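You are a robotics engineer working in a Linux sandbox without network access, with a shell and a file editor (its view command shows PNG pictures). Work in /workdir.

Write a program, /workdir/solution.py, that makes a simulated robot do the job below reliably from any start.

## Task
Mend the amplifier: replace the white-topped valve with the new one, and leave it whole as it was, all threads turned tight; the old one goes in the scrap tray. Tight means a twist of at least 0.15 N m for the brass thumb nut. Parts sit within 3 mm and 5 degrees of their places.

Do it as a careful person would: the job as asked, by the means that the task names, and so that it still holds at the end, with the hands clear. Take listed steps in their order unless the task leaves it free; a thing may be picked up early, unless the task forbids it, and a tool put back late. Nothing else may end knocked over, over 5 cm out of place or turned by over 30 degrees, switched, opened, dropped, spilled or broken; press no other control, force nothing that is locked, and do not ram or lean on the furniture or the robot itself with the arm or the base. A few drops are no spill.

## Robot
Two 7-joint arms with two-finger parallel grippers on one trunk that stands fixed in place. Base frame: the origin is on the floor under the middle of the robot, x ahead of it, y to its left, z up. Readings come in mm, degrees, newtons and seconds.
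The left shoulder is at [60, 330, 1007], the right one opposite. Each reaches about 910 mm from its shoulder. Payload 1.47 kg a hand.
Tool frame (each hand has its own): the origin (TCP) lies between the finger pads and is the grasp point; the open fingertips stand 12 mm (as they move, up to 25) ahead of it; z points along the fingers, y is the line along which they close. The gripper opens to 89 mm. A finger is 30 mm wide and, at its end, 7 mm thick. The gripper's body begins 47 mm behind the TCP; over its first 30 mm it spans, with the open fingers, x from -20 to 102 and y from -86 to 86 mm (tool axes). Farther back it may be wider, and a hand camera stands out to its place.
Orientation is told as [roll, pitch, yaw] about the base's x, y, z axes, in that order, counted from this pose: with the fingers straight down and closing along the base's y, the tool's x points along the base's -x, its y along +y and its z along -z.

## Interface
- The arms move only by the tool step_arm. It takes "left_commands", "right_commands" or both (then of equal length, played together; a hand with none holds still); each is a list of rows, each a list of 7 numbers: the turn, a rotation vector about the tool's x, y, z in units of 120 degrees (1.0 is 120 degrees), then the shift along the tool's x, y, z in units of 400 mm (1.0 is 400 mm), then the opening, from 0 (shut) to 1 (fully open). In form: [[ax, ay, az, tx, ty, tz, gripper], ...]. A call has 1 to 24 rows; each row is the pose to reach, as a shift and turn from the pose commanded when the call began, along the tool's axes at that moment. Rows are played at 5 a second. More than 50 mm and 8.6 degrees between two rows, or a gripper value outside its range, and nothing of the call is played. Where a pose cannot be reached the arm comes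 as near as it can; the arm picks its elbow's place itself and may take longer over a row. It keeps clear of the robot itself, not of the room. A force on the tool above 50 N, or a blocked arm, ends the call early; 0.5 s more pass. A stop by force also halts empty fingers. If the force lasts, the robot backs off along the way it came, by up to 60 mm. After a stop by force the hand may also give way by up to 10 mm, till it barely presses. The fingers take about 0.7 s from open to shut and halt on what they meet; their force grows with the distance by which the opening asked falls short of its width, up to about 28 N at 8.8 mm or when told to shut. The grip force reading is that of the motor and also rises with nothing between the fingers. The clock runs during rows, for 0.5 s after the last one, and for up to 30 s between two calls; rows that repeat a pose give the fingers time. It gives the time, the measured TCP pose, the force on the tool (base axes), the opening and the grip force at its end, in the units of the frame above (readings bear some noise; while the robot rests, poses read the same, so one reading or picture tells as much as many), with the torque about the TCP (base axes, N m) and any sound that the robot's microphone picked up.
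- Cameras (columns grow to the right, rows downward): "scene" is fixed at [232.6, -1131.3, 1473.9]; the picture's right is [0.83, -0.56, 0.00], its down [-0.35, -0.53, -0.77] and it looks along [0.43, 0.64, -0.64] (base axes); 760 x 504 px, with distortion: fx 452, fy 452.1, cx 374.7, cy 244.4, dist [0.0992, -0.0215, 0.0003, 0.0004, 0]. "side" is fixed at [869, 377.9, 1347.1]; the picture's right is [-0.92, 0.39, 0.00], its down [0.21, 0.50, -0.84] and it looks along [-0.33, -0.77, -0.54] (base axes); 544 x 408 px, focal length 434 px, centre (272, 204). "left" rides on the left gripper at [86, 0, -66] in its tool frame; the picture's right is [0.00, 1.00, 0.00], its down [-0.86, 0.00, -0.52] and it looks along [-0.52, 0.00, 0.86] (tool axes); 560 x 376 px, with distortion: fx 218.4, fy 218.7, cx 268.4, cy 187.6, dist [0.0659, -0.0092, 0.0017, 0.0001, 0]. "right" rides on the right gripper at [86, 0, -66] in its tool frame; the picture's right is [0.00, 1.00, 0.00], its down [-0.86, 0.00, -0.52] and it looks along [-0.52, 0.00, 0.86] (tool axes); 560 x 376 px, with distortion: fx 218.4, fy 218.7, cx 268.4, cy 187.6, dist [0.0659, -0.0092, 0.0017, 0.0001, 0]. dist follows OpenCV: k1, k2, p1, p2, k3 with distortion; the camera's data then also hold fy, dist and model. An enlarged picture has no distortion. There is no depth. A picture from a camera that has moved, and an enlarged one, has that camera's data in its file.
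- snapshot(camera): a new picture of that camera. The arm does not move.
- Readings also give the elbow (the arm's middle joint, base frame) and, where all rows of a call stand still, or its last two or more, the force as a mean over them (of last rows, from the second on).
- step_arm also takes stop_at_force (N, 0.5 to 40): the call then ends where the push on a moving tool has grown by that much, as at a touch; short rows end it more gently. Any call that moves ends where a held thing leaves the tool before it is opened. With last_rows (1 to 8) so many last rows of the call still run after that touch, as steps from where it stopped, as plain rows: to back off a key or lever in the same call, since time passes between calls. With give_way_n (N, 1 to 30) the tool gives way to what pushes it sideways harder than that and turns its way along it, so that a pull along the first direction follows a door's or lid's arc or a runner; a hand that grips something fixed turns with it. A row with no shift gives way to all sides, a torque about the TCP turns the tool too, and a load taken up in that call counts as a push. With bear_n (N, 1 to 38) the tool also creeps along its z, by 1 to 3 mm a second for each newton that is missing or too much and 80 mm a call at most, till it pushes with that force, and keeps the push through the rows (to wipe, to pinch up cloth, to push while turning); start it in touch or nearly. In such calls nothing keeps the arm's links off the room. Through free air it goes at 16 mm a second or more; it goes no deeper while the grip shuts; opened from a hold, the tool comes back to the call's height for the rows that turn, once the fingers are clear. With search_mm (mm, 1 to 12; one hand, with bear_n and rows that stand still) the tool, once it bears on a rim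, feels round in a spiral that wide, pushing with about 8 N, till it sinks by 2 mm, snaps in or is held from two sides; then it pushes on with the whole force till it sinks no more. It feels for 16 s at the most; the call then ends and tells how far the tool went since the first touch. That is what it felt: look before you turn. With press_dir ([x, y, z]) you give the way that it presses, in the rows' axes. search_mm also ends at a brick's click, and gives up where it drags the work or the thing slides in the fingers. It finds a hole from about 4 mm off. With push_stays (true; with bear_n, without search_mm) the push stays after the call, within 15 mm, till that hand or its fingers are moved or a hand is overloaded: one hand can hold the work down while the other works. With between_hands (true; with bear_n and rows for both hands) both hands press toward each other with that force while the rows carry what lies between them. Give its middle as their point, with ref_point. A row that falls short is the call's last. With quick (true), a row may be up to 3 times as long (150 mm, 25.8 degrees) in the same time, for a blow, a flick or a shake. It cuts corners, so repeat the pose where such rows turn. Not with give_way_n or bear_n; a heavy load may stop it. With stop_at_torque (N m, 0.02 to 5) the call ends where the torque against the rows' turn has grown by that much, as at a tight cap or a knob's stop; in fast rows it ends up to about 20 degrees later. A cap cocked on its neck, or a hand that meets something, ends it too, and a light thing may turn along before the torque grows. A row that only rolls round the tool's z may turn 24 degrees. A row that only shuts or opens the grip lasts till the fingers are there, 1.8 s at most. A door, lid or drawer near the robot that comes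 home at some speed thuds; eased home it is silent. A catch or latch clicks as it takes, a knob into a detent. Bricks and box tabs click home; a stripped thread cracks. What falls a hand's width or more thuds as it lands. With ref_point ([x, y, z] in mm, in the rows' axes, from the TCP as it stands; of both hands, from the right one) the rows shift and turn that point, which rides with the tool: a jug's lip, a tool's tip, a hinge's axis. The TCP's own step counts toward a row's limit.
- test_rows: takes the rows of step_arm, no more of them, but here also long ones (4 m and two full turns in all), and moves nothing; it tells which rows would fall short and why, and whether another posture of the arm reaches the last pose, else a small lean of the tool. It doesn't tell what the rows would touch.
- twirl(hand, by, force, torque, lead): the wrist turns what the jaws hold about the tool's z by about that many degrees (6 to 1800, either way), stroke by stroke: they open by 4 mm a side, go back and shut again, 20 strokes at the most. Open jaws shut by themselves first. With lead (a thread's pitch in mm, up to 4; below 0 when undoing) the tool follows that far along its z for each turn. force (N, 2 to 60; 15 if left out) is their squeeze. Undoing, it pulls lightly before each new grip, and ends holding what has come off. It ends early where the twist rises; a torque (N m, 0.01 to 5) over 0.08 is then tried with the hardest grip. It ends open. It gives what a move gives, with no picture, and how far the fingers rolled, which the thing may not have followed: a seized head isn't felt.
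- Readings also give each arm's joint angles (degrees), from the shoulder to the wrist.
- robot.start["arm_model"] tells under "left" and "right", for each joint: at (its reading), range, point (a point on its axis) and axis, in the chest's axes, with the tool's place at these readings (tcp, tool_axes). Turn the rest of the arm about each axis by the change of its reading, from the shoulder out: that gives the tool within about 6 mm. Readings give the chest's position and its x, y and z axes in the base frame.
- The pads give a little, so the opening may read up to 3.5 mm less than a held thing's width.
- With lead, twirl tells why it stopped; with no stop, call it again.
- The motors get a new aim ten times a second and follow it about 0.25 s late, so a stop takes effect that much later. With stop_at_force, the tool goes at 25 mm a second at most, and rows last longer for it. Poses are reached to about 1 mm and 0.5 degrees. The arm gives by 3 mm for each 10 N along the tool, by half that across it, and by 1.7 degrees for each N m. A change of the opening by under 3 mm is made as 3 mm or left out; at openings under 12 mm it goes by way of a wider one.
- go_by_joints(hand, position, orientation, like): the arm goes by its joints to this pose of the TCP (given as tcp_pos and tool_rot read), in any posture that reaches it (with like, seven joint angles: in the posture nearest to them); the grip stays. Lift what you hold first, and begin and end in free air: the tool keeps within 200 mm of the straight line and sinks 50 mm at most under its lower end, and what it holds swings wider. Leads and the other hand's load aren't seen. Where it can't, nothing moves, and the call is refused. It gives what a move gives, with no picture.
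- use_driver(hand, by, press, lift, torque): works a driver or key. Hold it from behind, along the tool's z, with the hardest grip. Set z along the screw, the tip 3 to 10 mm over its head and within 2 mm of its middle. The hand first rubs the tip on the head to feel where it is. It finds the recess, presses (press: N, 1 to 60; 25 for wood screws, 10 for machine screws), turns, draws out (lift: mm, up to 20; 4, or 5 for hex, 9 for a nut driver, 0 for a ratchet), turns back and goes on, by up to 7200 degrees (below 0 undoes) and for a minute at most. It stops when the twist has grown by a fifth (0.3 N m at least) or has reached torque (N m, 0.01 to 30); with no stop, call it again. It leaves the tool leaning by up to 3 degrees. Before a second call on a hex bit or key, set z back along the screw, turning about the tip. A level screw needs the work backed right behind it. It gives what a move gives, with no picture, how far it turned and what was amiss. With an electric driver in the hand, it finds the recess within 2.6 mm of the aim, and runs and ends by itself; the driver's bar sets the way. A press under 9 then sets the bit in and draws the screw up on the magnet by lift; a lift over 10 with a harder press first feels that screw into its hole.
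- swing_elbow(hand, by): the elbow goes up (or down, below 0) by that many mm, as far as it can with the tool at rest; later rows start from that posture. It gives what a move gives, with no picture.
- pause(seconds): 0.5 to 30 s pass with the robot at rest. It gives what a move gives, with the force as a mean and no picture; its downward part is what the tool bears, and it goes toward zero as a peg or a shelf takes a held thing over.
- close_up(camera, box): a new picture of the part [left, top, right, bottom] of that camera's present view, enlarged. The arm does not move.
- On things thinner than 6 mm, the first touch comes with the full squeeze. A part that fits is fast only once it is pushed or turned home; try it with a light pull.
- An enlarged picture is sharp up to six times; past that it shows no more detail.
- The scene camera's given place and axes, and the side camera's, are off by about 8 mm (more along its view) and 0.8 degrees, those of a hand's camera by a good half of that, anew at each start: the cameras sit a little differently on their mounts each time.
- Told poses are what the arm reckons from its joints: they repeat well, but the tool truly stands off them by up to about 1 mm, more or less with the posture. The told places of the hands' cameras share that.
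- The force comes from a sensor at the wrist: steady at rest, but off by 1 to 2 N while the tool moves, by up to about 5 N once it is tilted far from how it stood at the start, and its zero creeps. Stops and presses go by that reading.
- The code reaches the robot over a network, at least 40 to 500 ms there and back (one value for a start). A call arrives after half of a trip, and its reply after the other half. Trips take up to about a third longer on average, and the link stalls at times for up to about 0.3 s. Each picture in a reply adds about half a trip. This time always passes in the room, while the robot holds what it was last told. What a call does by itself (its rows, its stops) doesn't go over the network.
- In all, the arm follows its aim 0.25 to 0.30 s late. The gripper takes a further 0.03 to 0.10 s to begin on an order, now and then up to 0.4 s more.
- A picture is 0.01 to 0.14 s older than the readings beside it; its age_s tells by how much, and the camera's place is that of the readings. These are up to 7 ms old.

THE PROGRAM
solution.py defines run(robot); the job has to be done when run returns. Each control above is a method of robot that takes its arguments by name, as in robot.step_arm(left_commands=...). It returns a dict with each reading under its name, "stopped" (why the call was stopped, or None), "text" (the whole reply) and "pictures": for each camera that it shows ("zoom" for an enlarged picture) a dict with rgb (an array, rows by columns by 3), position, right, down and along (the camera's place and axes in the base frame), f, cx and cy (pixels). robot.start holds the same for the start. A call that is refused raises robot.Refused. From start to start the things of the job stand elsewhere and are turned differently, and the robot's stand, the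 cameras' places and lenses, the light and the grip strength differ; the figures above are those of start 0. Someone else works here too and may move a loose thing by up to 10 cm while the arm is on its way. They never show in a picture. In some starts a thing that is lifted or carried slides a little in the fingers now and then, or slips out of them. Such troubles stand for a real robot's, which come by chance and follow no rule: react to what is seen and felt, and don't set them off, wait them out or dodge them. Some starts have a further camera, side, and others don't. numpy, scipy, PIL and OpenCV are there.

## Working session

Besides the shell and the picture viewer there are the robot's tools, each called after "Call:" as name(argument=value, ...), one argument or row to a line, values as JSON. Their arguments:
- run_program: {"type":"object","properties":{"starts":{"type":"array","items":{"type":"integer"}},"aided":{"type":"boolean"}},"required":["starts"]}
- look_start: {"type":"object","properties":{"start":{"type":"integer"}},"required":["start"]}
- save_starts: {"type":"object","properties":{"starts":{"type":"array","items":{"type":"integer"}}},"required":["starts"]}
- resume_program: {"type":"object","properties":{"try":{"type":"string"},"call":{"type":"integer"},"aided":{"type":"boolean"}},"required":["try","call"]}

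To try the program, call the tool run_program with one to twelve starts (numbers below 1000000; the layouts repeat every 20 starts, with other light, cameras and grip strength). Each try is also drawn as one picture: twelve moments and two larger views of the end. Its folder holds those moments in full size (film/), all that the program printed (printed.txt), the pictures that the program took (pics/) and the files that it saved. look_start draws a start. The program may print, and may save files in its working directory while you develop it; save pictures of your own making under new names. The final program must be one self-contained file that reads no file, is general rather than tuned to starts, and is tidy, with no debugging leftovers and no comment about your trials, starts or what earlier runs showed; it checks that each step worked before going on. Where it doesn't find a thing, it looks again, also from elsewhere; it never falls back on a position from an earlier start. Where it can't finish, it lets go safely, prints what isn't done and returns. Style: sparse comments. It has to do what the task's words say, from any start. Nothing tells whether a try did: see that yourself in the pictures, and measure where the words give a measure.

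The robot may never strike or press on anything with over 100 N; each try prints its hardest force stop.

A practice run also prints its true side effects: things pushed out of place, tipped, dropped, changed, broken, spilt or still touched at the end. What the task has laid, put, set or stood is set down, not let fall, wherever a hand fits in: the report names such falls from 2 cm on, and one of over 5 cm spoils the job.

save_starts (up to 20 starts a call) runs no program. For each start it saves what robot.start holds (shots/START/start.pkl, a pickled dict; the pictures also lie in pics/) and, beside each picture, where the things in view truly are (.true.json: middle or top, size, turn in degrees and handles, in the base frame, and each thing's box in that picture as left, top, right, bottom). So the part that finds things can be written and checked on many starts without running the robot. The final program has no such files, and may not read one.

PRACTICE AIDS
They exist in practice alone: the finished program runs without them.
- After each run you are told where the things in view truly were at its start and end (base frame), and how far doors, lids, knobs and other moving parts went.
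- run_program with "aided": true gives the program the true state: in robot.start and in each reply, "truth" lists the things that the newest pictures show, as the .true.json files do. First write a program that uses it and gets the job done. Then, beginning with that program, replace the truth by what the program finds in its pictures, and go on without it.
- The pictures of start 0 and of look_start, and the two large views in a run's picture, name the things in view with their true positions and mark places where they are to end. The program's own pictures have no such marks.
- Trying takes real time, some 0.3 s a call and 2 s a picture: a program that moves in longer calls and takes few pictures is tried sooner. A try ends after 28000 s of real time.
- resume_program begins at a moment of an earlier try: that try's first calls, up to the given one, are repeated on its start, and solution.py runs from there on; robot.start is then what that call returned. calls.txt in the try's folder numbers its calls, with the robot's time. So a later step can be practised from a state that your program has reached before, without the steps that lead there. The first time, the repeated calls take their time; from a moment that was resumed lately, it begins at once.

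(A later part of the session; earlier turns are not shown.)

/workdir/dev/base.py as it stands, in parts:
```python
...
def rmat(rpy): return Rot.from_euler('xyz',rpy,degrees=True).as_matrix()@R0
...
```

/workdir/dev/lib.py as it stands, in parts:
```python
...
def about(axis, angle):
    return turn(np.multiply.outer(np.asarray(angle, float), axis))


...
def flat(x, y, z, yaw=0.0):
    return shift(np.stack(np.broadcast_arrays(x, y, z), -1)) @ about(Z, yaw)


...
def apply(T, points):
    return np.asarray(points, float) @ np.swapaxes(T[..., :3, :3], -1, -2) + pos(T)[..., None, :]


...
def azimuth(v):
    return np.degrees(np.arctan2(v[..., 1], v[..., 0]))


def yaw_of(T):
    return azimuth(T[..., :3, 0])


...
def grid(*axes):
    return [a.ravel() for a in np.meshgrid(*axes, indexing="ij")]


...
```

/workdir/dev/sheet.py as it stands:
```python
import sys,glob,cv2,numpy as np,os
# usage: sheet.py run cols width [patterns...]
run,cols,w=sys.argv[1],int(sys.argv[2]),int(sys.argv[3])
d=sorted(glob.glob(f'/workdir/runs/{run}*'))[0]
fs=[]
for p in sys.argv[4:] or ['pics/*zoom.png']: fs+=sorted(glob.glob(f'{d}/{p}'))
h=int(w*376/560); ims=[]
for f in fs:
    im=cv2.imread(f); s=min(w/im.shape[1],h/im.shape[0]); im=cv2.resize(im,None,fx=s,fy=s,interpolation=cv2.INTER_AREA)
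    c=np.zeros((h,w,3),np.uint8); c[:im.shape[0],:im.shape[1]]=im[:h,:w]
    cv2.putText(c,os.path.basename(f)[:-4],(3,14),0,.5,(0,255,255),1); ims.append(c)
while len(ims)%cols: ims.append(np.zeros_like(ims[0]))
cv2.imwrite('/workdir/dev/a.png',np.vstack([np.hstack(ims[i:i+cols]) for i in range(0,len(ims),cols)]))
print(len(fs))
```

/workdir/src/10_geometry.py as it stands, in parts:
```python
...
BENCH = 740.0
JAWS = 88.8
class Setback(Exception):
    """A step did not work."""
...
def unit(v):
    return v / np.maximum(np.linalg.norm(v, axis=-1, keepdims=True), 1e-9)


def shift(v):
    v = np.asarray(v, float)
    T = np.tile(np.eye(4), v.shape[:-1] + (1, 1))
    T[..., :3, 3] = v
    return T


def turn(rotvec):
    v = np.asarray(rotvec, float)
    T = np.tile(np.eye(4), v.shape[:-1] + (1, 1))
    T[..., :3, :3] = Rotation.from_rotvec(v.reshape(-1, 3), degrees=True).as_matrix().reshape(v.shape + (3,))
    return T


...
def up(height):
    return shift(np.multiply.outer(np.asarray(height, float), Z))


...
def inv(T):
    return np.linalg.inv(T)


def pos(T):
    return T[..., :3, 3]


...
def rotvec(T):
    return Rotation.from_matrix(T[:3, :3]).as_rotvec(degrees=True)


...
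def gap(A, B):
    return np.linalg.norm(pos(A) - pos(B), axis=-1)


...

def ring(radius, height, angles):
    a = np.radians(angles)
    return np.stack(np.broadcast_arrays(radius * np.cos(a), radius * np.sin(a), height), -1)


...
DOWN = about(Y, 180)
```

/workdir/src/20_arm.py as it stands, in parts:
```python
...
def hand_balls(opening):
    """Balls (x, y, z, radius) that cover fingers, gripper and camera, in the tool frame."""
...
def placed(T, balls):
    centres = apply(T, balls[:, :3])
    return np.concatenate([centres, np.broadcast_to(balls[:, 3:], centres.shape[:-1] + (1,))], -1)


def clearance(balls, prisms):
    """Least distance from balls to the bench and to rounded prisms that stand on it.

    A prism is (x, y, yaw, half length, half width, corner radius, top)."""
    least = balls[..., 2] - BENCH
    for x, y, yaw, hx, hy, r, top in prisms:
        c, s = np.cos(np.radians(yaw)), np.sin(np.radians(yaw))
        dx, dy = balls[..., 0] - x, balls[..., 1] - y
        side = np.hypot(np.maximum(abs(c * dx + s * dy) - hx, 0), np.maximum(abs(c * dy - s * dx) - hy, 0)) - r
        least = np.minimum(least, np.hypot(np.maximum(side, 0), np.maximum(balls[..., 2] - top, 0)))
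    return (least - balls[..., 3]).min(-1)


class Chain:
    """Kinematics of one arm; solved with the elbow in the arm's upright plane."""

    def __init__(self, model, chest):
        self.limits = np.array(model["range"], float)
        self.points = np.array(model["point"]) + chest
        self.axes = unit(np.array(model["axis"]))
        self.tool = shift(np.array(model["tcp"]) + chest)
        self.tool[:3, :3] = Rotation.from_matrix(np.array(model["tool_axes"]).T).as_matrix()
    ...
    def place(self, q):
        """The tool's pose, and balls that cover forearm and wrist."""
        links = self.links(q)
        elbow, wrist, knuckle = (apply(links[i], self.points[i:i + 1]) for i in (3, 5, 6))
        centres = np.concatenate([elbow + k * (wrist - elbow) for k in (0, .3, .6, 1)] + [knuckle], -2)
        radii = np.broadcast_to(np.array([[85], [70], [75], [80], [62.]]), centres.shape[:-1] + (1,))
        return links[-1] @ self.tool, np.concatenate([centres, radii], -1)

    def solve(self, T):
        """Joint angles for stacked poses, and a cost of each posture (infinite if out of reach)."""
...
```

```bash
cd /workdir && python - <<'E'
s=open('src/20_arm.py').read()
s=s.replace('''    """Least distance from balls to the bench and to rounded prisms that stand on it.

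    A prism is (x, y, yaw, half length, half width, corner radius, top)."""
    least = balls[..., 2] - BENCH
''','''    """Least distance from balls to prisms: (x, y, yaw, half length, half width, corner radius, top)."""
    least = np.full(balls.shape[:-1], 1000.0)
''')
s=s.replace('''class Chain:''','''def headroom(balls):
    return (balls[..., 2] - balls[..., 3]).min(-1) - BENCH


class Chain:''')
open('src/20_arm.py','w').write(s)
s=open('src/10_geometry.py').read()
s=s.replace('''def ring(''','''def swing(A, B):
    return np.linalg.norm(rotvec(inv(A) @ B))


def between(A, B, shares):
    shares = np.asarray(shares, float)[:, None]
    return shift(shares * (pos(B) - pos(A))) @ A @ turn(shares * rotvec(inv(A) @ B))


def back(T, distance):
    """A tool pose drawn back along the fingers."""
    return T @ up(-np.asarray(distance, float))


def ring(''')
open('src/10_geometry.py','w').write(s)
E
cat > src/30_view.py <<'E'
# ---------------------------------------------------------------- pictures

class View:
    """A picture with its camera; a hand's camera is corrected by what is known of its mount."""

    def __init__(self, picture, hand=None):
        self.rgb = picture["rgb"]
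        self.size = np.array(self.rgb.shape[1::-1])
        self.focal = np.array([picture["f"], picture.get("fy", picture["f"])])
        self.centre = np.array([picture["cx"], picture["cy"]])
        self.dist = picture.get("dist", np.zeros(5))
        self.told = shift(picture["position"])
        self.told[:3, :3] = Rotation.from_matrix(
            np.array([picture["right"], picture["down"], picture["along"]]).T).as_matrix()
        self.hand = hand
        self.tool = hand.pose if hand else None

    @property
    def pose(self):
        return self.tool @ self.hand.mount @ inv(self.tool) @ self.told if self.hand else self.told

    def pixels(self, points):
        T = self.pose
        p = (points - pos(T)) @ T[:3, :3]
        x, y = np.moveaxis(p[..., :2] / np.maximum(p[..., 2:], 1e-3), -1, 0)
        k1, k2, p1, p2, k3 = self.dist
        r = np.minimum(x * x + y * y, 3)
        k = 1 + r * (k1 + r * (k2 + r * k3))
        return self.centre + self.focal * np.stack(
            [x * k + 2 * p1 * x * y + p2 * (r + 2 * x * x), y * k + p1 * (r + 2 * y * y) + 2 * p2 * x * y], -1)

    def inside(self, uv, border=1):
        return np.all((uv >= border) & (uv <= self.size - 1 - border), -1)


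E
cat > src/50_hand.py <<'E'
# ---------------------------------------------------------------- moving a hand

NOTHING = np.zeros((0, 4))


class Hand:
    def __init__(self, robot, name, obstacles):
        self.robot, self.name, self.obstacles = robot, name, obstacles
        self.chain = Chain(robot.start["arm_model"][name], np.array(robot.start["chest position"]))
        self.mount = np.eye(4)
        self.load = NOTHING
        self.read(robot.start)
        self.aim, self.jaws = self.pose, JAWS

    def read(self, reply):
        def reading(key):
            return np.array(reply[f"{self.name}_{key}"], float)

        self.pose = shift(reading("tcp_pos"))
        self.pose[:3, :3] = Rotation.from_euler("xyz", reading("tool_rot"), degrees=True).as_matrix() @ DOWN[:3, :3]
        self.force, self.torque = reading("contact_force"), reading("wrist_torque")
        self.opening, self.joints = float(reading("opening")), reading("joint angles")
        self.stopped, self.text = reply.get("stopped") or "", reply.get("text") or ""

    def play(self, poses, jaws=None, **options):
        """Runs through absolute poses; tells whether the rows ran to their end."""
        jaws = np.broadcast_to(self.jaws if jaws is None else jaws, len(poses))
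        for first in range(0, len(poses), 24):
            rows, last = [], np.zeros(3)
            for T, width in zip(poses[first:first + 24], jaws[first:]):
                step = inv(self.aim) @ T
                v = rotvec(step)
                last = min(v, v - 360 * unit(v), key=lambda w: np.linalg.norm(w - last))
                rows.append([float(x) for x in (*last / 120, *pos(step) / 400, width / JAWS)])
            self.read(self.robot.step_arm(**{f"{self.name}_commands": rows}, **options))
            self.jaws = width
            self.aim = self.pose if self.stopped or "bear_n" in options else T
            if self.stopped:
                return False
        return True

    def line(self, goal, step=45, jaws=None, **options):
        count = int(max(gap(self.aim, goal) / step, swing(self.aim, goal) / 8)) + 1
        return self.play(between(self.aim, goal, np.arange(1, count + 1) / count), jaws, **options)

    def glide(self, goal, step=45, **options):
        """A straight move that begins in free air."""
        self.aim = self.pose
        return self.line(goal, step, **options)

    def settle(self, goal):
        for _ in range(3):
            if gap(self.pose, goal) < .4 and swing(self.pose, goal) < .3:
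                break
            self.glide(goal)

    def set_jaws(self, width):
        self.play([self.aim] * 2, width)

    def rest(self):
        self.play([self.aim] * 2)

    def snapshot(self):
        reply = self.robot.snapshot(camera=self.name)
        return View(reply["pictures"][self.name], self)

    def close_up(self, points):
        """An enlarged picture of these points."""
        lens = View(self.robot.start["pictures"][self.name])
        lens.told = self.pose @ self.mount @ CAMERA
        uv = lens.pixels(points)
        half = max(np.ptp(uv[:, 0]) / 2, np.ptp(uv[:, 1]) * .75, 47) * np.array([1, 2 / 3])
        half = np.minimum(half, lens.size / 2)
        middle = np.clip((uv.min(0) + uv.max(0)) / 2, half, lens.size - half)
        reply = self.robot.close_up(camera=self.name, box=[int(round(x)) for x in (*middle - half, *middle + half)])
        return View(reply["pictures"]["zoom"], self)

    def room(self, T, q, opening, prisms, load=NOTHING):
        """Clearance of hand, arm and load from things, and from the bench."""
        balls = np.concatenate([placed(T, np.vstack([hand_balls(opening), load])), self.chain.place(q)[1]], -2)
        return clearance(balls, prisms), headroom(balls)

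    def rate(self, T, opening, prisms, load=NOTHING):
        """What stacked poses cost; infinite where they are out of reach or touch something."""
        q, cost = self.chain.solve(T)
        fine = np.isfinite(cost)
        if fine.any():
            room, height = self.room(T[fine], q[fine], opening, prisms, load)
            cost[fine] += np.where((room > .5) & (height > 0), 4 * np.exp(-room / 8), np.inf)
        return cost

    def line_is_free(self, A, B, prisms, margin):
        T = between(A, B, np.linspace(0, 1, 9))
        q, cost = self.chain.solve(T)
        if not np.isfinite(cost[1:]).all() or abs(np.diff(q[1:], axis=0)).max() > 25:
            return False
        room = np.minimum(*self.room(T, q, self.opening, prisms, self.load))
        return room[1:].min() >= min(margin, room[0] - .5, room[-1] - .5)

    def stages(self, T, prisms):
        """Poses in free air that a straight move joins to T, with their joint angles and costs."""
        found = []
        for height in (0, 35, 70, 110, 160, 220):
            offsets = np.vstack([[0, 0, height], ring(70, height, np.arange(0, 360, 45)),
                                 unit((self.chain.shoulder - pos(T)) * [1, 1, 0]) * 150 + height * Z])
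            S = shift(offsets) @ T
            q, cost = self.chain.solve(S)
            room = np.minimum(*self.room(S, q, self.opening, prisms, self.load))
            cost = np.where(room > 22, cost * 5 + np.hypot(*offsets[:, :2].T) + height, np.inf)
            best = (i for i in np.argsort(cost) if cost[i] < np.inf and self.line_is_free(T, S[i], prisms, 6))
            found += [(S[i], q[i], cost[i]) for i in itertools.islice(best, 3)]
        return found

    def travel(self, goal):
        """Goes to a pose in free air, clear of all that is known."""
        prisms = self.obstacles(self)
        near = gap(self.pose, goal) < 170 and swing(self.pose, goal) < 50 and abs(self.joints[2]) < 20
        if not (near and self.line_is_free(self.pose, goal, prisms, 10)):
            self.detour(goal, prisms)
        if gap(self.pose, goal) > 1.5 or swing(self.pose, goal) > 1:
            self.glide(goal)
        if self.stopped or gap(self.pose, goal) > 4:
            raise Setback(f"the {self.name} hand did not get where it was sent")

    def detour(self, goal, prisms):
        starts = self.stages(self.pose, prisms) or [(self.pose, self.joints, 0)]
        pairs = sorted(itertools.product(starts, self.stages(goal, prisms)), key=lambda p: p[0][2] + p[1][2])
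        for (A, qa, _), (B, qb, _) in pairs:
            path = np.linspace(self.joints if gap(A, self.pose) < 1 else qa, qb, 25)
            if np.min(self.room(self.chain.place(path)[0], path, self.opening, prisms, self.load)) > 18:
                if gap(A, self.pose) < 1 or self.glide(A):
                    self.by_joints(B, qb)
                if self.stopped:
                    raise Setback(f"the {self.name} hand was stopped on its way")
                return
        raise Setback(f"there is no free way for the {self.name} hand")

    def by_joints(self, goal, q, splits=2):
        angles = Rotation.from_matrix((goal @ DOWN)[:3, :3]).as_euler("xyz", degrees=True)
        try:
            self.read(self.robot.go_by_joints(hand=self.name, position=pos(goal).tolist(),
                                              orientation=angles.tolist(), like=q.tolist()))
        except self.robot.Refused:
            if not splits:
                raise
            halfway = (self.joints + q) / 2
            self.by_joints(self.chain.place(halfway)[0], halfway, splits - 1)
            if not self.stopped:
                self.by_joints(goal, q, splits - 1)
        self.aim = self.pose


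E
python - <<'E'
import pickle,numpy as np,sys
sys.path.insert(0,'/workdir/dev')
from base import rmat
np.set_printoptions(precision=4,suppress=True)
for s in (0,1,6,11):
    d=pickle.load(open(f'/workdir/shots/{s}/start.pkl','rb'))
    for h in('left','right'):
        p=d['pictures'][h]; R=rmat(d[h+'_tool_rot'])
        print(s,h,R.T@(p['position']-np.array(d[h+'_tcp_pos'])),R.T@p['right'],R.T@p['along'],p['f'],p['cx'],p['cy'],p['rgb'].shape,p.get('dist'))
print(d['pictures']['left'].keys(), d['pictures']['side'].keys())
E
cat runs/009_start3/calls.txt | tail -3; ls runs/009_start3 runs/009_start3/pics | head -30
```

```text
0 left [ 86.1      1.4134 -64.9976] [-0.0013  1.      0.0001] [-0.5189 -0.0009  0.8548] 218.4 268.4 187.6 (376, 560, 3) [ 0.0659 -0.0092  0.0017  0.0001  0.    ]
0 right [ 86.6  -0.5 -66.2] [-0.0017  1.     -0.0005] [-0.5184 -0.0006  0.8551] 218.4 268.4 187.6 (376, 560, 3) [ 0.0659 -0.0092  0.0017  0.0001  0.    ]
1 left [ 87.4   0.7 -65.2] [ 0.0021  1.     -0.0006] [-0.5172  0.0016  0.8558] 218.4 268.4 187.6 (376, 560, 3) [ 0.0659 -0.0092  0.0017  0.0001  0.    ]
1 right [ 86.   -0.2 -66.2] [ 0.0012  1.     -0.0007] [-0.5186  0.0013  0.855 ] 218.4 268.4 187.6 (376, 560, 3) [ 0.0659 -0.0092  0.0017  0.0001  0.    ]
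6 left [ 86.8  -1.7 -65. ] [-0.0018  1.     -0.0006] [-0.5164 -0.0005  0.8563] 218.4 268.4 187.6 (376, 560, 3) [ 0.0659 -0.0092  0.0017  0.0001  0.    ]
6 right [ 86.6   1.4 -66.3] [-0.0019  1.     -0.0003] [-0.5167 -0.0007  0.8561] 218.4 268.4 187.6 (376, 560, 3) [ 0.0659 -0.0092  0.0017  0.0001  0.    ]
11 left [ 85.1139  -0.1621 -65.1514] [-0.0005  1.     -0.0018] [-0.5158  0.0013  0.8568] 218.4 268.4 187.6 (376, 560, 3) [ 0.0659 -0.0092  0.0017  0.0001  0.    ]
11 right [ 87.1997  -0.2522 -66.2   ] [-0.0011  1.     -0.0003] [-0.5163 -0.0003  0.8564] 218.4 268.4 187.6 (376, 560, 3) [ 0.0659 -0.0092  0.0017  0.0001  0.    ]
dict_keys(['position', 'right', 'down', 'along', 'f', 'cx', 'cy', 'fy', 'dist', 'model', 'age_s', 'rgb']) dict_keys(['position', 'right', 'down', 'along', 'f', 'cx', 'cy', 'age_s', 'rgb'])
203 380.3 s step_arm
204 381.3 s step_arm
205 382.3 s step_arm
runs/009_start3:
calls.txt
film
film.png
pics
printed.txt
solution.py

runs/009_start3/pics:
155_zoom.json
155_zoom.png
```

```bash
cd /workdir && python - <<'E'
s=open('src/50_hand.py').read()
s=s.replace('''        self.aim, self.jaws = self.pose, JAWS

''','''        self.aim, self.jaws = self.pose, JAWS
        self.camera = inv(self.pose) @ View(robot.start["pictures"][name]).told

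''',1)
s=s.replace("@ CAMERA","@ self.camera")
s=s.replace('''    def line_is_free(''','''    def facing(self, point, distance, lean, roll):
        """Poses that point at a place, leaning away from the shoulder; at roll 0 the camera is outermost."""
        outward = flat(*point, azimuth(point - self.chain.shoulder))
        return back(outward @ about(Y, -lean) @ about(Z, roll + 180) @ DOWN, distance)

    def park(self):
        self.travel(self.facing(self.chain.shoulder + [290, 0, 140], 0, 0, 0))

    def line_is_free(''')
open('src/50_hand.py','w').write(s)
E
cat > dev/rec.py <<'E'


import pickle, sys, traceback
np.set_printoptions(precision=2, suppress=True, linewidth=170)


class Rec:
    """dev only: logs calls"""
    def __init__(s, robot):
        s.r, s.start, s.Refused = robot, robot.start, robot.Refused
        s.f = open('log.pkl', 'wb'); s.t = open('trace.txt', 'w'); s.n = 0; s.truth = robot.start.get('truth'); s.tag = ''
        s.dump('start', {}, robot.start)
    def dump(s, name, k, o):
        o = dict(o)
        o['pictures'] = {c: dict(p, rgb=cv2.imencode('.png', p['rgb'])[1]) for c, p in o.get('pictures', {}).items()}
        who = sys._getframe(2); st = []
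        while who and len(st) < 8:
            st.append(who.f_code.co_name); who = who.f_back
        pickle.dump((s.n, name, k, o, st, s.tag), s.f); s.f.flush()
        h = k.get('hand') or k.get('camera') or ('left' if 'left_commands' in k else 'right')
        if h + '_tcp_pos' in o:
            g = lambda x: str(o[h + '_' + x]).replace(', ', ' ')
            ex = [l for l in o.get('text', '').split('\n') if l and not l.startswith(('left_', 'right_', 'chest', 'clock', 'truth', 'right joints', 'left joints', 'stops so far'))]
            print(s.n, '%.0f' % o['clock'], name[:5], h[0], '<'.join(x for x in st if x not in ('play', 'line', 'f', 'run', '<module>'))[:60], g('tcp_pos'), g('tool_rot'), 'F', g('contact_force'), 'T', g('wrist_torque'), 'o', g('opening'),
                  {a: b for a, b in k.items() if a not in ('left_commands', 'right_commands', 'hand', 'position', 'orientation', 'like', 'camera', 'box')} or '', ' | '.join(ex)[:200] if name not in ('snapshot', 'close_up') else '', file=s.t, flush=True)
    def note(s, *a): print('#', *a, file=s.t, flush=True)
    def __getattr__(s, name):
        def f(**k):
            s.n += 1
            try: o = getattr(s.r, name)(**k)
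            except s.Refused as e:
                s.note('REFUSED', name, str(e)[:300]); raise
            if o.get('truth'): s.truth = o['truth']
            s.dump(name, k, o); return o
        return f
E
cat > dev/x_collect.py <<'E'

def run(robot):
    robot = Rec(robot)
    t = [t for t in robot.start['truth'] if t['name'] == 'valve power amplifier'][0]
    amp = flat(*t['centre'][:2], 0, t['yaw'] - 90)
    def obstacles(h):
        c = apply(amp, [[-300, 0, 0]])[0]
        return [(*pos(amp)[:2], yaw_of(amp), 85, 150, 0, 905), (pos(amp)[0] + 290, pos(amp)[1], 0, 60, 210, 0, 1005)][:1 if t['yaw'] < -112 else 2]
    hands = [Hand(robot, n, obstacles) for n in ('left', 'right')]
    for h in hands: h.park()
    P = apply(amp, [[30, 0, 860]])[0]
    for h in hands:
        if np.linalg.norm((P - h.chain.shoulder)[:2]) > 860: continue
        for roll in (-120, -40, 40, 120):
            lean = np.arange(0, 50, 5.)
            T = h.facing(P, 135, lean, roll)
            c = h.rate(T, JAWS, obstacles(h)) + lean / 15
            robot.tag = 'cal'
            h.travel(T[c.argmin()])
            h.snapshot()
            h.close_up(apply(amp, np.array(grid([-70, 85], [-140, 140], [800, 900])).T))
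        h.park()
E
cat > dev/build.sh <<'E'
#!/bin/bash
# build.sh [extra files]: concatenates src into solution.py
cd /workdir; cat src/[0-8]*.py > dev/lib.py; cat dev/lib.py ${@:-src/90_main.py} > solution.py; python -m py_compile solution.py
E
dev/build.sh dev/rec.py dev/x_collect.py
```

```text
(no output)
```

Call:
run_program(
  starts=[0,1,6,11,14],
  aided=true,
)

```text
start 0: the program ran to its end; ended at 27 s after 15 calls; force stops 0; side effects: none; picture: runs/010_start0/film.png
truly, at the start (base frame, mm): valve power amplifier middle [706.0, -376.0, 821.0], turned -99.0 degrees; retaining bar middle [666.0, -370.0, 884.0], turned -99.0 degrees; valve middle [672.0, -334.0, 840.0], turned -99.0 degrees; valve middle [516.0, -828.0, 755.0], turned -2.0 degrees; brass thumb nut middle [678.0, -289.0, 897.0], turned -99.0 degrees; brass thumb nut middle [654.0, -451.0, 897.0], turned -99.0 degrees; white-topped valve middle [661.0, -405.0, 840.0], turned -99.0 degrees; poweramp scrap top [627.0, -109.0, 744.0], turned -113.0 degrees; scrap tray middle [627.0, -109.0, 755.0], turned -113.0 degrees; power amplifier level knob middle [604.0, -433.0, 771.0], turned to 100.0 degrees (shut 0.0, open 270.0); power amplifier presence knob middle [597.0, -478.0, 771.0], turned to 100.0 degrees (shut 0.0, open 270.0)
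truly, at the end (base frame, mm): valve power amplifier middle [706.0, -376.0, 821.0], turned -99.0 degrees; retaining bar middle [666.0, -370.0, 884.0], turned -99.0 degrees; valve middle [672.0, -334.0, 840.0], turned -99.0 degrees; valve middle [516.0, -828.0, 755.0], turned -2.0 degrees; brass thumb nut middle [678.0, -289.0, 897.0], turned -99.0 degrees; brass thumb nut middle [654.0, -451.0, 897.0], turned -99.0 degrees; white-topped valve middle [661.0, -405.0, 840.0], turned -99.0 degrees; poweramp scrap top [627.0, -109.0, 744.0], turned -113.0 degrees
truly, parts that move: power amplifier level knob turns from 0 (shut) to 270 (open) degrees: 100 at the start, 100 to 100 on the way, 100 at the end; power amplifier presence knob turns from 0 (shut) to 270 (open) degrees: 100 at the start, 100 to 100 on the way, 100 at the end

start 1: the program crashed; ended at 13 s after 7 calls; force stops 0; side effects: none; picture: runs/010_start1/film.png
truly, at the start (base frame, mm): valve power amplifier middle [405.0, -480.0, 821.0], turned -141.0 degrees; retaining bar middle [380.0, -448.0, 884.0], turned -141.0 degrees; valve middle [408.0, -426.0, 840.0], turned -141.0 degrees; valve middle [191.0, -714.0, 755.0], turned -137.0 degrees; brass thumb nut middle [444.0, -397.0, 897.0], turned -141.0 degrees; brass thumb nut middle [316.0, -500.0, 897.0], turned -141.0 degrees; white-topped valve middle [352.0, -471.0, 840.0], turned -141.0 degrees; poweramp scrap top [659.0, -165.0, 744.0], turned -133.0 degrees; power amplifier level knob middle [291.0, -453.0, 771.0], turned to 100.0 degrees (shut 0.0, open 270.0); power amplifier presence knob middle [256.0, -482.0, 771.0], turned to 100.0 degrees (shut 0.0, open 270.0); valve holder middle [250.0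, -646.0, 752.0], turned -135.0 degrees; amplifier leaflet middle [636.0, -668.0, 873.0], turned -151.0 degrees
truly, at the end (base frame, mm): valve power amplifier middle [405.0, -480.0, 821.0], turned -141.0 degrees; retaining bar middle [380.0, -448.0, 884.0], turned -141.0 degrees; valve middle [408.0, -426.0, 840.0], turned -141.0 degrees; valve middle [191.0, -714.0, 755.0], turned -137.0 degrees; brass thumb nut middle [444.0, -397.0, 897.0], turned -141.0 degrees; brass thumb nut middle [316.0, -500.0, 897.0], turned -141.0 degrees; white-topped valve middle [352.0, -471.0, 840.0], turned -141.0 degrees; poweramp scrap top [659.0, -165.0, 744.0], turned -133.0 degrees; scrap tray middle [659.0, -165.0, 755.0], turned -133.0 degrees; power amplifier level knob middle [291.0, -453.0, 771.0], turned to 100.0 degrees (shut 0.0, open 270.0); power amplifier presence knob middle [256.0, -482.0, 771.0], turned to 100.0 degrees (shut 0.0, open 270.0)
truly, parts that move: power amplifier level knob turns from 0 (shut) to 270 (open) degrees: 100 at the start, 100 to 100 on the way, 100 at the end; power amplifier presence knob turns from 0 (shut) to 270 (open) degrees: 100 at the start, 100 to 100 on the way, 100 at the end
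e Refused(got["refused"])
Refused: it found no way there; nothing moved

During handling of the above exception, another exception occurred:

Traceback (most recent call last):
  File "solution.py", line 399, in by_joints
    self.read(self.robot.go_by_joints(hand=self.name, position=pos(goal).tolist(),
              ~~~~~~~~~~~~~~~~~~~~~~~^^^^^^^^^^^^^^^^^^^^^^^^^^^^^^^^^^^^^^^^^^^^^
  File "solution.py", line 440, in f
    try: o = getattr(s.r, name)(**k)
             ~~~~~~~~~~~~~~~~~~^^^^^
Refused: it found no way there; nothing moved

During handling of the above exception, another exception occurred:

Traceback (most recent call last):
  File "solution.py", line 464, in run
    h.travel(T[c.argmin()])
    ~~~~~~~~^^^^^^^^^^^^^^^
  File "solution.py", line 377, in travel
    self.detour(goal, prisms)
    ~~~~~~~~~~~^^^^^^^^^^^^^^
  File "solution.py", line 390, in detour
    self.by_joints(B, qb)
    ~~~~~~~~~~~~~~^^^^^^^
  File "solution.py", line 407, in by_joints
    self.by_joints(goal, q, splits - 1)
    ~~~~~~~~~~~~~~^^^^^^^^^^^^^^^^^^^^^
  File "solution.py", line 407, in by_joints
    self.by_joints(goal, q, splits - 1)
    ~~~~~~~~~~~~~~^^^^^^^^^^^^^^^^^^^^^
  File "solution.py", line 399, in by_joints
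    self.read(self.robot.go_by_joints(hand=self.name, position=pos(goal).tolist(),
              ~~~~~~~~~~~~~~~~~~~~~~~^^^^^^^^^^^^^^^^^^^^^^^^^^^^^^^^^^^^^^^^^^^^^
  File "solution.py", line 440, in f
    try: o = getattr(s.r, name)(**k)
             ~~~~~~~~~~~~~~~~~~^^^^^
Refused: it found no way there; nothing moved

start 6: the program ran to its end; ended at 43 s after 28 calls; force stops 0; side effects: none; picture: runs/010_start6/film.png
truly, at the start (base frame, mm): valve power amplifier middle [696.0, 86.0, 821.0], turned -104.0 degrees; retaining bar middle [657.0, 96.0, 884.0], turned -104.0 degrees; valve middle [666.0, 131.0, 840.0], turned -104.0 degrees; valve middle [556.0, -220.0, 755.0], turned -54.0 degrees; brass thumb nut middle [677.0, 175.0, 897.0], turned -104.0 degrees; brass thumb nut middle [637.0, 16.0, 897.0], turned -104.0 degrees; white-topped valve middle [648.0, 61.0, 840.0], turned -104.0 degrees; poweramp scrap top [630.0, 399.0, 744.0], turned -92.0 degrees; power amplifier presence knob middle [578.0, -5.0, 771.0], turned to 100.0 degrees (shut 0.0, open 270.0); power amplifier level knob middle [589.0, 38.0, 771.0], turned to 100.0 degrees (shut 0.0, open 270.0)
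truly, at the end (base frame, mm): valve power amplifier middle [696.0, 86.0, 821.0], turned -104.0 degrees; retaining bar middle [657.0, 96.0, 884.0], turned -104.0 degrees; valve middle [666.0, 131.0, 840.0], turned -104.0 degrees; valve middle [556.0, -220.0, 755.0], turned -54.0 degrees; brass thumb nut middle [677.0, 175.0, 897.0], turned -104.0 degrees; brass thumb nut middle [637.0, 16.0, 897.0], turned -104.0 degrees; white-topped valve middle [648.0, 61.0, 840.0], turned -104.0 degrees; poweramp scrap top [630.0, 399.0, 744.0], turned -92.0 degrees
truly, parts that move: power amplifier presence knob turns from 0 (shut) to 270 (open) degrees: 100 at the start, 100 to 100 on the way, 100 at the end; power amplifier level knob turns from 0 (shut) to 270 (open) degrees: 100 at the start, 100 to 100 on the way, 100 at the end

start 11: the program ran to its end; ended at 38 s after 28 calls; force stops 0; side effects: none; picture: runs/010_start11/film.png
truly, at the start (base frame, mm): valve power amplifier middle [678.0, 70.0, 821.0], turned -48.0 degrees; retaining bar middle [648.0, 43.0, 884.0], turned -48.0 degrees; valve middle [624.0, 70.0, 840.0], turned -48.0 degrees; valve middle [531.0, -219.0, 755.0], turned 7.0 degrees; brass thumb nut middle [594.0, 105.0, 897.0], turned -48.0 degrees; brass thumb nut middle [703.0, -18.0, 897.0], turned -48.0 degrees; white-topped valve middle [672.0, 16.0, 840.0], turned -48.0 degrees; poweramp scrap top [643.0, 463.0, 744.0], turned -61.0 degrees
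truly, at the end (base frame, mm): valve power amplifier middle [678.0, 70.0, 821.0], turned -48.0 degrees; retaining bar middle [648.0, 43.0, 884.0], turned -48.0 degrees; valve middle [624.0, 70.0, 840.0], turned -48.0 degrees; valve middle [531.0, -219.0, 755.0], turned 7.0 degrees; brass thumb nut middle [594.0, 105.0, 897.0], turned -48.0 degrees; brass thumb nut middle [703.0, -18.0, 897.0], turned -48.0 degrees; white-topped valve middle [672.0, 16.0, 840.0], turned -48.0 degrees; poweramp scrap top [643.0, 463.0, 744.0], turned -61.0 degrees
truly, parts that move: power amplifier level knob turns from 0 (shut) to 270 (open) degrees: 100 at the start, 100 to 100 on the way, 100 at the end; power amplifier presence knob turns from 0 (shut) to 270 (open) degrees: 100 at the start, 100 to 100 on the way, 100 at the end

start 14: the program ran to its end; ended at 23 s after 15 calls; force stops 0; side effects: none; picture: runs/010_start14/film.png
truly, at the start (base frame, mm): valve power amplifier middle [664.0, 334.0, 821.0], turned -44.0 degrees; retaining bar middle [637.0, 305.0, 884.0], turned -44.0 degrees; valve middle [611.0, 330.0, 840.0], turned -44.0 degrees; valve middle [690.0, 33.0, 755.0], turned 41.0 degrees; brass thumb nut middle [578.0, 362.0, 897.0], turned -44.0 degrees; brass thumb nut middle [696.0, 248.0, 897.0], turned -44.0 degrees; white-topped valve middle [663.0, 280.0, 840.0], turned -44.0 degrees; poweramp scrap top [292.0, 564.0, 744.0], turned -41.0 degrees; scrap tray middle [292.0, 564.0, 755.0], turned -41.0 degrees
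truly, at the end (base frame, mm): valve power amplifier middle [664.0, 334.0, 821.0], turned -44.0 degrees; retaining bar middle [637.0, 305.0, 884.0], turned -44.0 degrees; valve middle [611.0, 330.0, 840.0], turned -44.0 degrees; valve middle [690.0, 33.0, 755.0], turned 41.0 degrees; brass thumb nut middle [578.0, 362.0, 897.0], turned -44.0 degrees; brass thumb nut middle [696.0, 248.0, 897.0], turned -44.0 degrees; white-topped valve middle [663.0, 280.0, 840.0], turned -44.0 degrees; poweramp scrap top [292.0, 564.0, 744.0], turned -41.0 degrees
truly, parts that move: power amplifier level knob turns from 0 (shut) to 270 (open) degrees: 100 at the start, 100 to 100 on the way, 100 at the end; power amplifier presence knob turns from 0 (shut) to 270 (open) degrees: 100 at the start, 100 to 100 on the way, 100 at the end
```

```bash
cd /workdir && cat > dev/logs.py <<'E'
import pickle,glob,cv2,numpy as np
def load(run,pics=True):
    d=sorted(glob.glob(f'/workdir/runs/{run}'))[0]; out=[]
    with open(d+'/log.pkl','rb') as f:
        while True:
            try: r=pickle.load(f)
            except Exception: break
            if pics:
                for p in r[3]['pictures'].values(): p['rgb']=cv2.imdecode(p['rgb'],1)
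            out.append(r)
    return out
E
cut -c1-220 runs/010_start1/trace.txt; python - <<'E'
import sys; sys.path.insert(0,'dev')
from logs import *; from lib import *
np.set_printoptions(precision=2,suppress=True,linewidth=170)
for n,name,k,o,st,tag in load('010_start1'):
    print(n,name,np.array(k.get('like',[])),o.get('right_joint angles'))
print(load('010_start1')[0][3]['arm_model']['right']['range'])
for n,name,k,o,st,tag in load('010_start6'):
    for c,p in o['pictures'].items():
        h=k.get('camera',c)
        if h in('left','right') and h+'_tcp_pos' in o and c!='zoom':
            T=shift(o[h+'_tcp_pos']); T[:3,:3]=Rotation.from_euler('xyz',o[h+'_tool_rot'],degrees=True).as_matrix()@DOWN[:3,:3]
            C=inv(T)@View(p).told; print(n,c,pos(C),rotvec(C),o[h+'_joint angles'])
E
```

```text
0 0 start r _run_code<_run_module_as_main [354.3 -533.9 1097.0] [0.0 0.0 0.0] F [0.0 0.0 0.0] T [0.0 0.0 0.0] o 88.8  
1 4 go_by l by_joints<detour<travel<park<_run_code<_run_module_as_main [350.1 330.5 1146.8] [0.1 0.1 180.0] F [0.1 0.1 0.3] T [-0.01 0.01 0.0] o 88.8  
2 8 go_by r by_joints<detour<travel<park<_run_code<_run_module_as_main [349.7 -329.2 1147.1] [0.1 0.0 179.9] F [0.1 0.4 -0.2] T [-0.03 0.01 -0.01] o 88.8  
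# REFUSED go_by_joints it found no way there; nothing moved
4 10 go_by l by_joints<by_joints<detour<travel<_run_code<_run_module_as_m [532.5 16.0 1119.8] [-13.0 7.7 85.3] F [0.2 0.0 0.1] T [0.0 0.03 -0.02] o 88.8  
# REFUSED go_by_joints it found no way there; nothing moved
6 12 go_by l by_joints<by_joints<by_joints<detour<travel<_run_code [501.1 -199.3 1061.2] [-22.3 1.4 39.8] F [0.3 -0.2 0.2] T [0.03 0.04 -0.02] o 88.8  
# REFUSED go_by_joints it found no way there; nothing moved
0 start [] [-54.6, -24.1, 15.4, 118.0, 6.2, 85.2, 139.0]
1 go_by_joints [  0.   -33.56   0.   117.42  -0.    96.14  -0.  ] [-54.6, -24.1, 15.4, 118.0, 6.2, 85.2, 139.0]
2 go_by_joints [ -0.   -33.55  -0.   117.43   0.    96.12   0.  ] [-0.7, -33.6, 0.6, 117.4, 0.2, 96.2, -0.1]
4 go_by_joints [ 33.44   5.71   0.15  89.57   0.1   69.68 -60.2 ] [-0.8, -33.6, 0.6, 117.5, 0.2, 96.2, 0.0]
6 go_by_joints [ 47.19  25.46   3.5   75.57  -0.25  56.48 -89.95] [-0.8, -33.7, 0.6, 117.5, 0.2, 96.2, 0.0]
[[-175.0, 175.0], [-116.0, 118.0], [-175.0, 175.0], [-3.0, 181.0], [-175.0, 175.0], [-95.0, 178.0], [-175.0, 175.0]]
0 right [ 86.6   1.4 -66.3] [-24.38 -24.4   87.69] [36.6, -8.2, 3.5, 100.4, 0.5, 87.8, -140.0]
0 left [ 86.8  -1.7 -65. ] [-24.37 -24.37  87.7 ] [59.2, -36.0, -22.1, 119.6, -12.8, 94.3, -140.0]
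```

```bash
cd /workdir && python dev/sheet.py 010_start6 4 480 'pics/*left.png' 'pics/*right.png' 'pics/*zoom.png'
```

```text
18
```

View /workdir/dev/a.png

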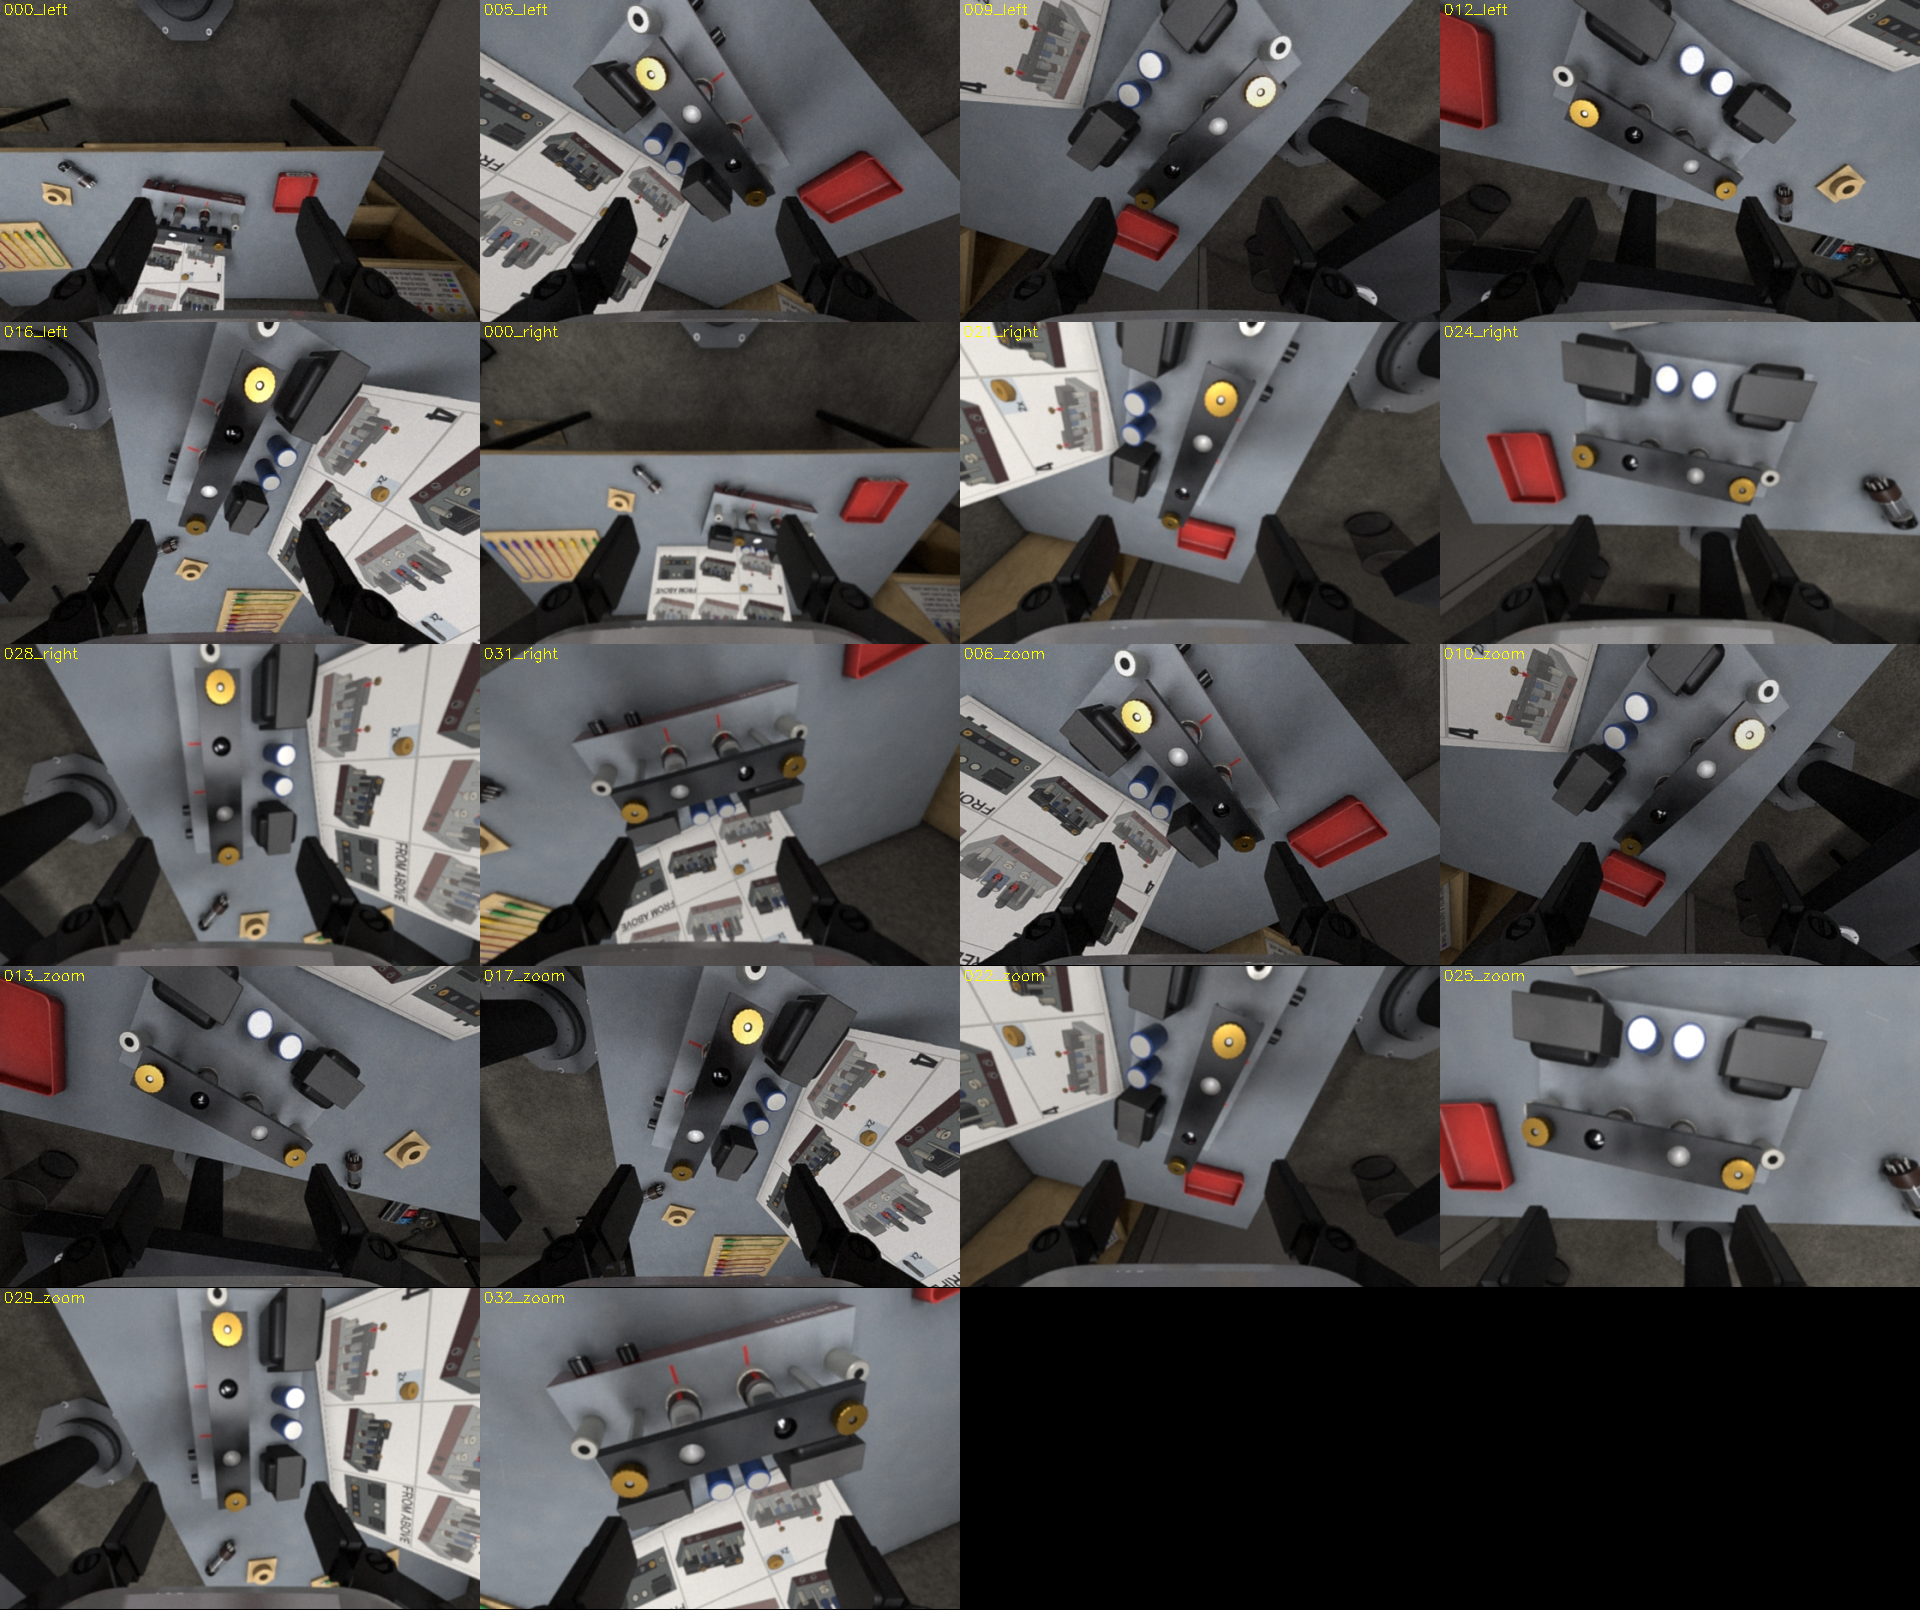

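```bash
cd /workdir && cat >> dev/logs.py <<'E'
class Fake:
    def __init__(s): s.mount=np.eye(4); s.pose=None; s.opening=88.8
def views(run,L):
    """list of (n,view,cam,kind,stack,tag,truth)"""
    H={h:Fake() for h in('left','right')}; out=[]; truth=None
    for n,name,k,o,st,tag in load(run):
        for h in H:
            if h+'_tcp_pos' in o:
                T=L.shift(o[h+'_tcp_pos']); T[:3,:3]=L.Rotation.from_euler('xyz',o[h+'_tool_rot'],degrees=True).as_matrix()@L.DOWN[:3,:3]; H[h].pose=T; H[h].opening=o[h+'_opening']; H[h].name=h
        truth=o.get('truth') or truth
        for c,p in o['pictures'].items():
            cam=k.get('camera',c); v=L.View(p,H.get(cam)); v.n,v.cam,v.kind,v.stack,v.tag,v.truth=n,cam,c,st,tag,truth
            out.append(v)
    return out
def true(v,name): return [t for t in v.truth if t['name']==name]
def sheet(ims,cols,name='a'):
    h=max(i.shape[0] for i in ims); w=max(i.shape[1] for i in ims); out=np.zeros((h*-(-len(ims)//cols),w*cols,3),np.uint8)
    for i,im in enumerate(ims):
        if im.ndim==2: im=np.dstack([im]*3)
        out[i//cols*h:i//cols*h+im.shape[0],i%cols*w:i%cols*w+im.shape[1]]=np.clip(im,0,255)
    cv2.imwrite(f'/workdir/dev/{name}.png',out[...,::-1])
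E
python - <<'E'
import sys; sys.path.insert(0,'dev')
from logs import *; import lib as L; from lib import *
np.set_printoptions(precision=2,suppress=True,linewidth=170)
for run in ('010_start0','010_start11'):
  V=views(run,L)
  for v in V:
    if v.hand is not None and v.kind!='zoom':
        C=inv(v.tool)@v.told; print(v.n,v.cam,pos(C),rotvec(C))
  for a,b in zip(V,V[1:]):
    if b.kind=='zoom':
        u,w=np.meshgrid(np.arange(b.size[0]),np.arange(b.size[1]))
        P=apply(b.told,np.dstack([(u-b.centre[0])/b.focal[0],(w-b.centre[1])/b.focal[1],0*u+1]).reshape(-1,3)*200)
        uv=a.pixels(P).reshape(*u.shape,2).astype(np.float32)
        A=cv2.remap(a.rgb,uv,None,cv2.INTER_CUBIC).mean(2).astype(np.float32); B=b.rgb.mean(2).astype(np.float32)
        M=cv2.findTransformECC(B[10:-10,10:-10],A[10:-10,10:-10],np.eye(2,3,dtype=np.float32),cv2.MOTION_AFFINE)[1]
        print('zoom',b.focal[0]/218.4,M@[270,178,1]-[270,178],np.round(M[:,:2].ravel()*1000-[1000,0,0,1000],1),b.centre,np.abs(b.told-a.told).max())
V=[v for v in views('010_start11',L) if v.tag=='cal' and v.kind!='zoom']
t=true(V[0],'valve power amplifier')[0]; amp=flat(*t['centre'][:2],0,t['yaw']-90)
x,y=np.meshgrid(np.arange(-110,110,.5),np.arange(-170,170,.5),indexing='ij')
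ims=[]
for z in (793,845,860):
  for v in V[:4:1][:3]:
    uv=v.pixels(apply(amp,np.c_[x.ravel(),y.ravel(),0*x.ravel()+z])).reshape(*x.shape,2).astype(np.float32)
    im=cv2.remap(v.rgb,uv,None,cv2.INTER_LINEAR); im[20::40,::4]=(0,255,0); im[::4,20::40]=(0,255,0); im[220,:]=im[:,340]=(255,0,0); ims.append(im)
sheet(ims,3)
E
```

```text
0 right [ 86.6  -0.5 -66.2] [-24.47 -24.48  87.66]
0 left [ 86.1    1.41 -65.  ] [-24.48 -24.52  87.63]
4 right [ 86.92  -0.91 -65.7 ] [-24.38 -24.59  87.55]
7 right [ 86.71   0.42 -66.2 ] [-24.34 -24.41  87.69]
10 right [ 85.82   1.1  -66.1 ] [-24.33 -24.33  87.75]
13 right [ 85.33  -0.14 -67.1 ] [-24.48 -24.33  87.73]
zoom 1.0407509157509158 [0.3  0.15] [-11.3  -3.6  -2.9  -6.8] [276.6 188. ] 0.10000000000013642
zoom 1.0407509157509158 [ 0.86 -0.05] [-13.1   0.3   1.5  -2.5] [276.6 188. ] 7.624019278396066e-05
zoom 1.0407509157509158 [0.39 0.34] [-2.6 -0.4 -0.6  1. ] [276.6 188. ] 0.00046453939203916494
zoom 1.0407509157509158 [0.36 0.17] [-2.9 -1.6 -0.2  0.9] [276.6 188. ] 0.0002922512369843422
0 right [ 87.2   -0.25 -66.2 ] [-24.36 -24.36  87.65]
0 left [ 85.11  -0.16 -65.15] [-24.41 -24.26  87.65]
4 left [ 85.07  -0.71 -65.14] [-24.42 -24.33  87.61]
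7 left [ 86.96  -1.18 -65.02] [-24.53 -24.48  87.67]
10 left [ 87.9    0.04 -64.72] [-24.41 -24.55  87.62]
13 left [ 86.16   1.43 -64.75] [-24.14 -24.48  87.66]
17 right [ 86.54   0.82 -66.07] [-24.55 -24.39  87.62]
20 right [ 85.8    0.4  -66.27] [-24.46 -24.57  87.64]
23 right [ 85.91  -0.55 -66.36] [-24.28 -24.44  87.66]
26 right [ 86.8   -0.53 -66.42] [-24.29 -24.35  87.71]
zoom 1.3717948717948718 [ 0.   -0.02] [-0.4 -1.4  0.   0.8] [267.2 220.3] 0.10000000000000053
zoom 1.0407509157509158 [-0.35  0.48] [-16.9   1.4   3.9  -3.8] [276.6 188. ] 0.09999999999999787
zoom 1.0407509157509158 [0.91 0.37] [-12.1   4.4   0.1   0.8] [276.6 188. ] 0.2999999999999545
zoom 1.0407509157509158 [-0.12 -0.03] [-2.3  1.3 -0.8  0.4] [276.6 188. ] 0.10000000000002274
zoom 1.0407509157509158 [0.01 0.18] [-12.4   1.1   1.4  -5.9] [276.6 188. ] 0.10000000000013642
zoom 1.0407509157509158 [0.59 0.13] [-10.8  -2.6   0.2  -0.5] [276.6 188. ] 0.09999999999999787
zoom 1.0407509157509158 [0.04 0.23] [-0.   0.7  0.1  1.5] [276.6 188. ] 0.0005369772023032238
zoom 1.0407509157509158 [0.67 0.13] [-5.4 -0.4 -0.1  1.1] [276.6 188. ] 0.09999999999990905
```

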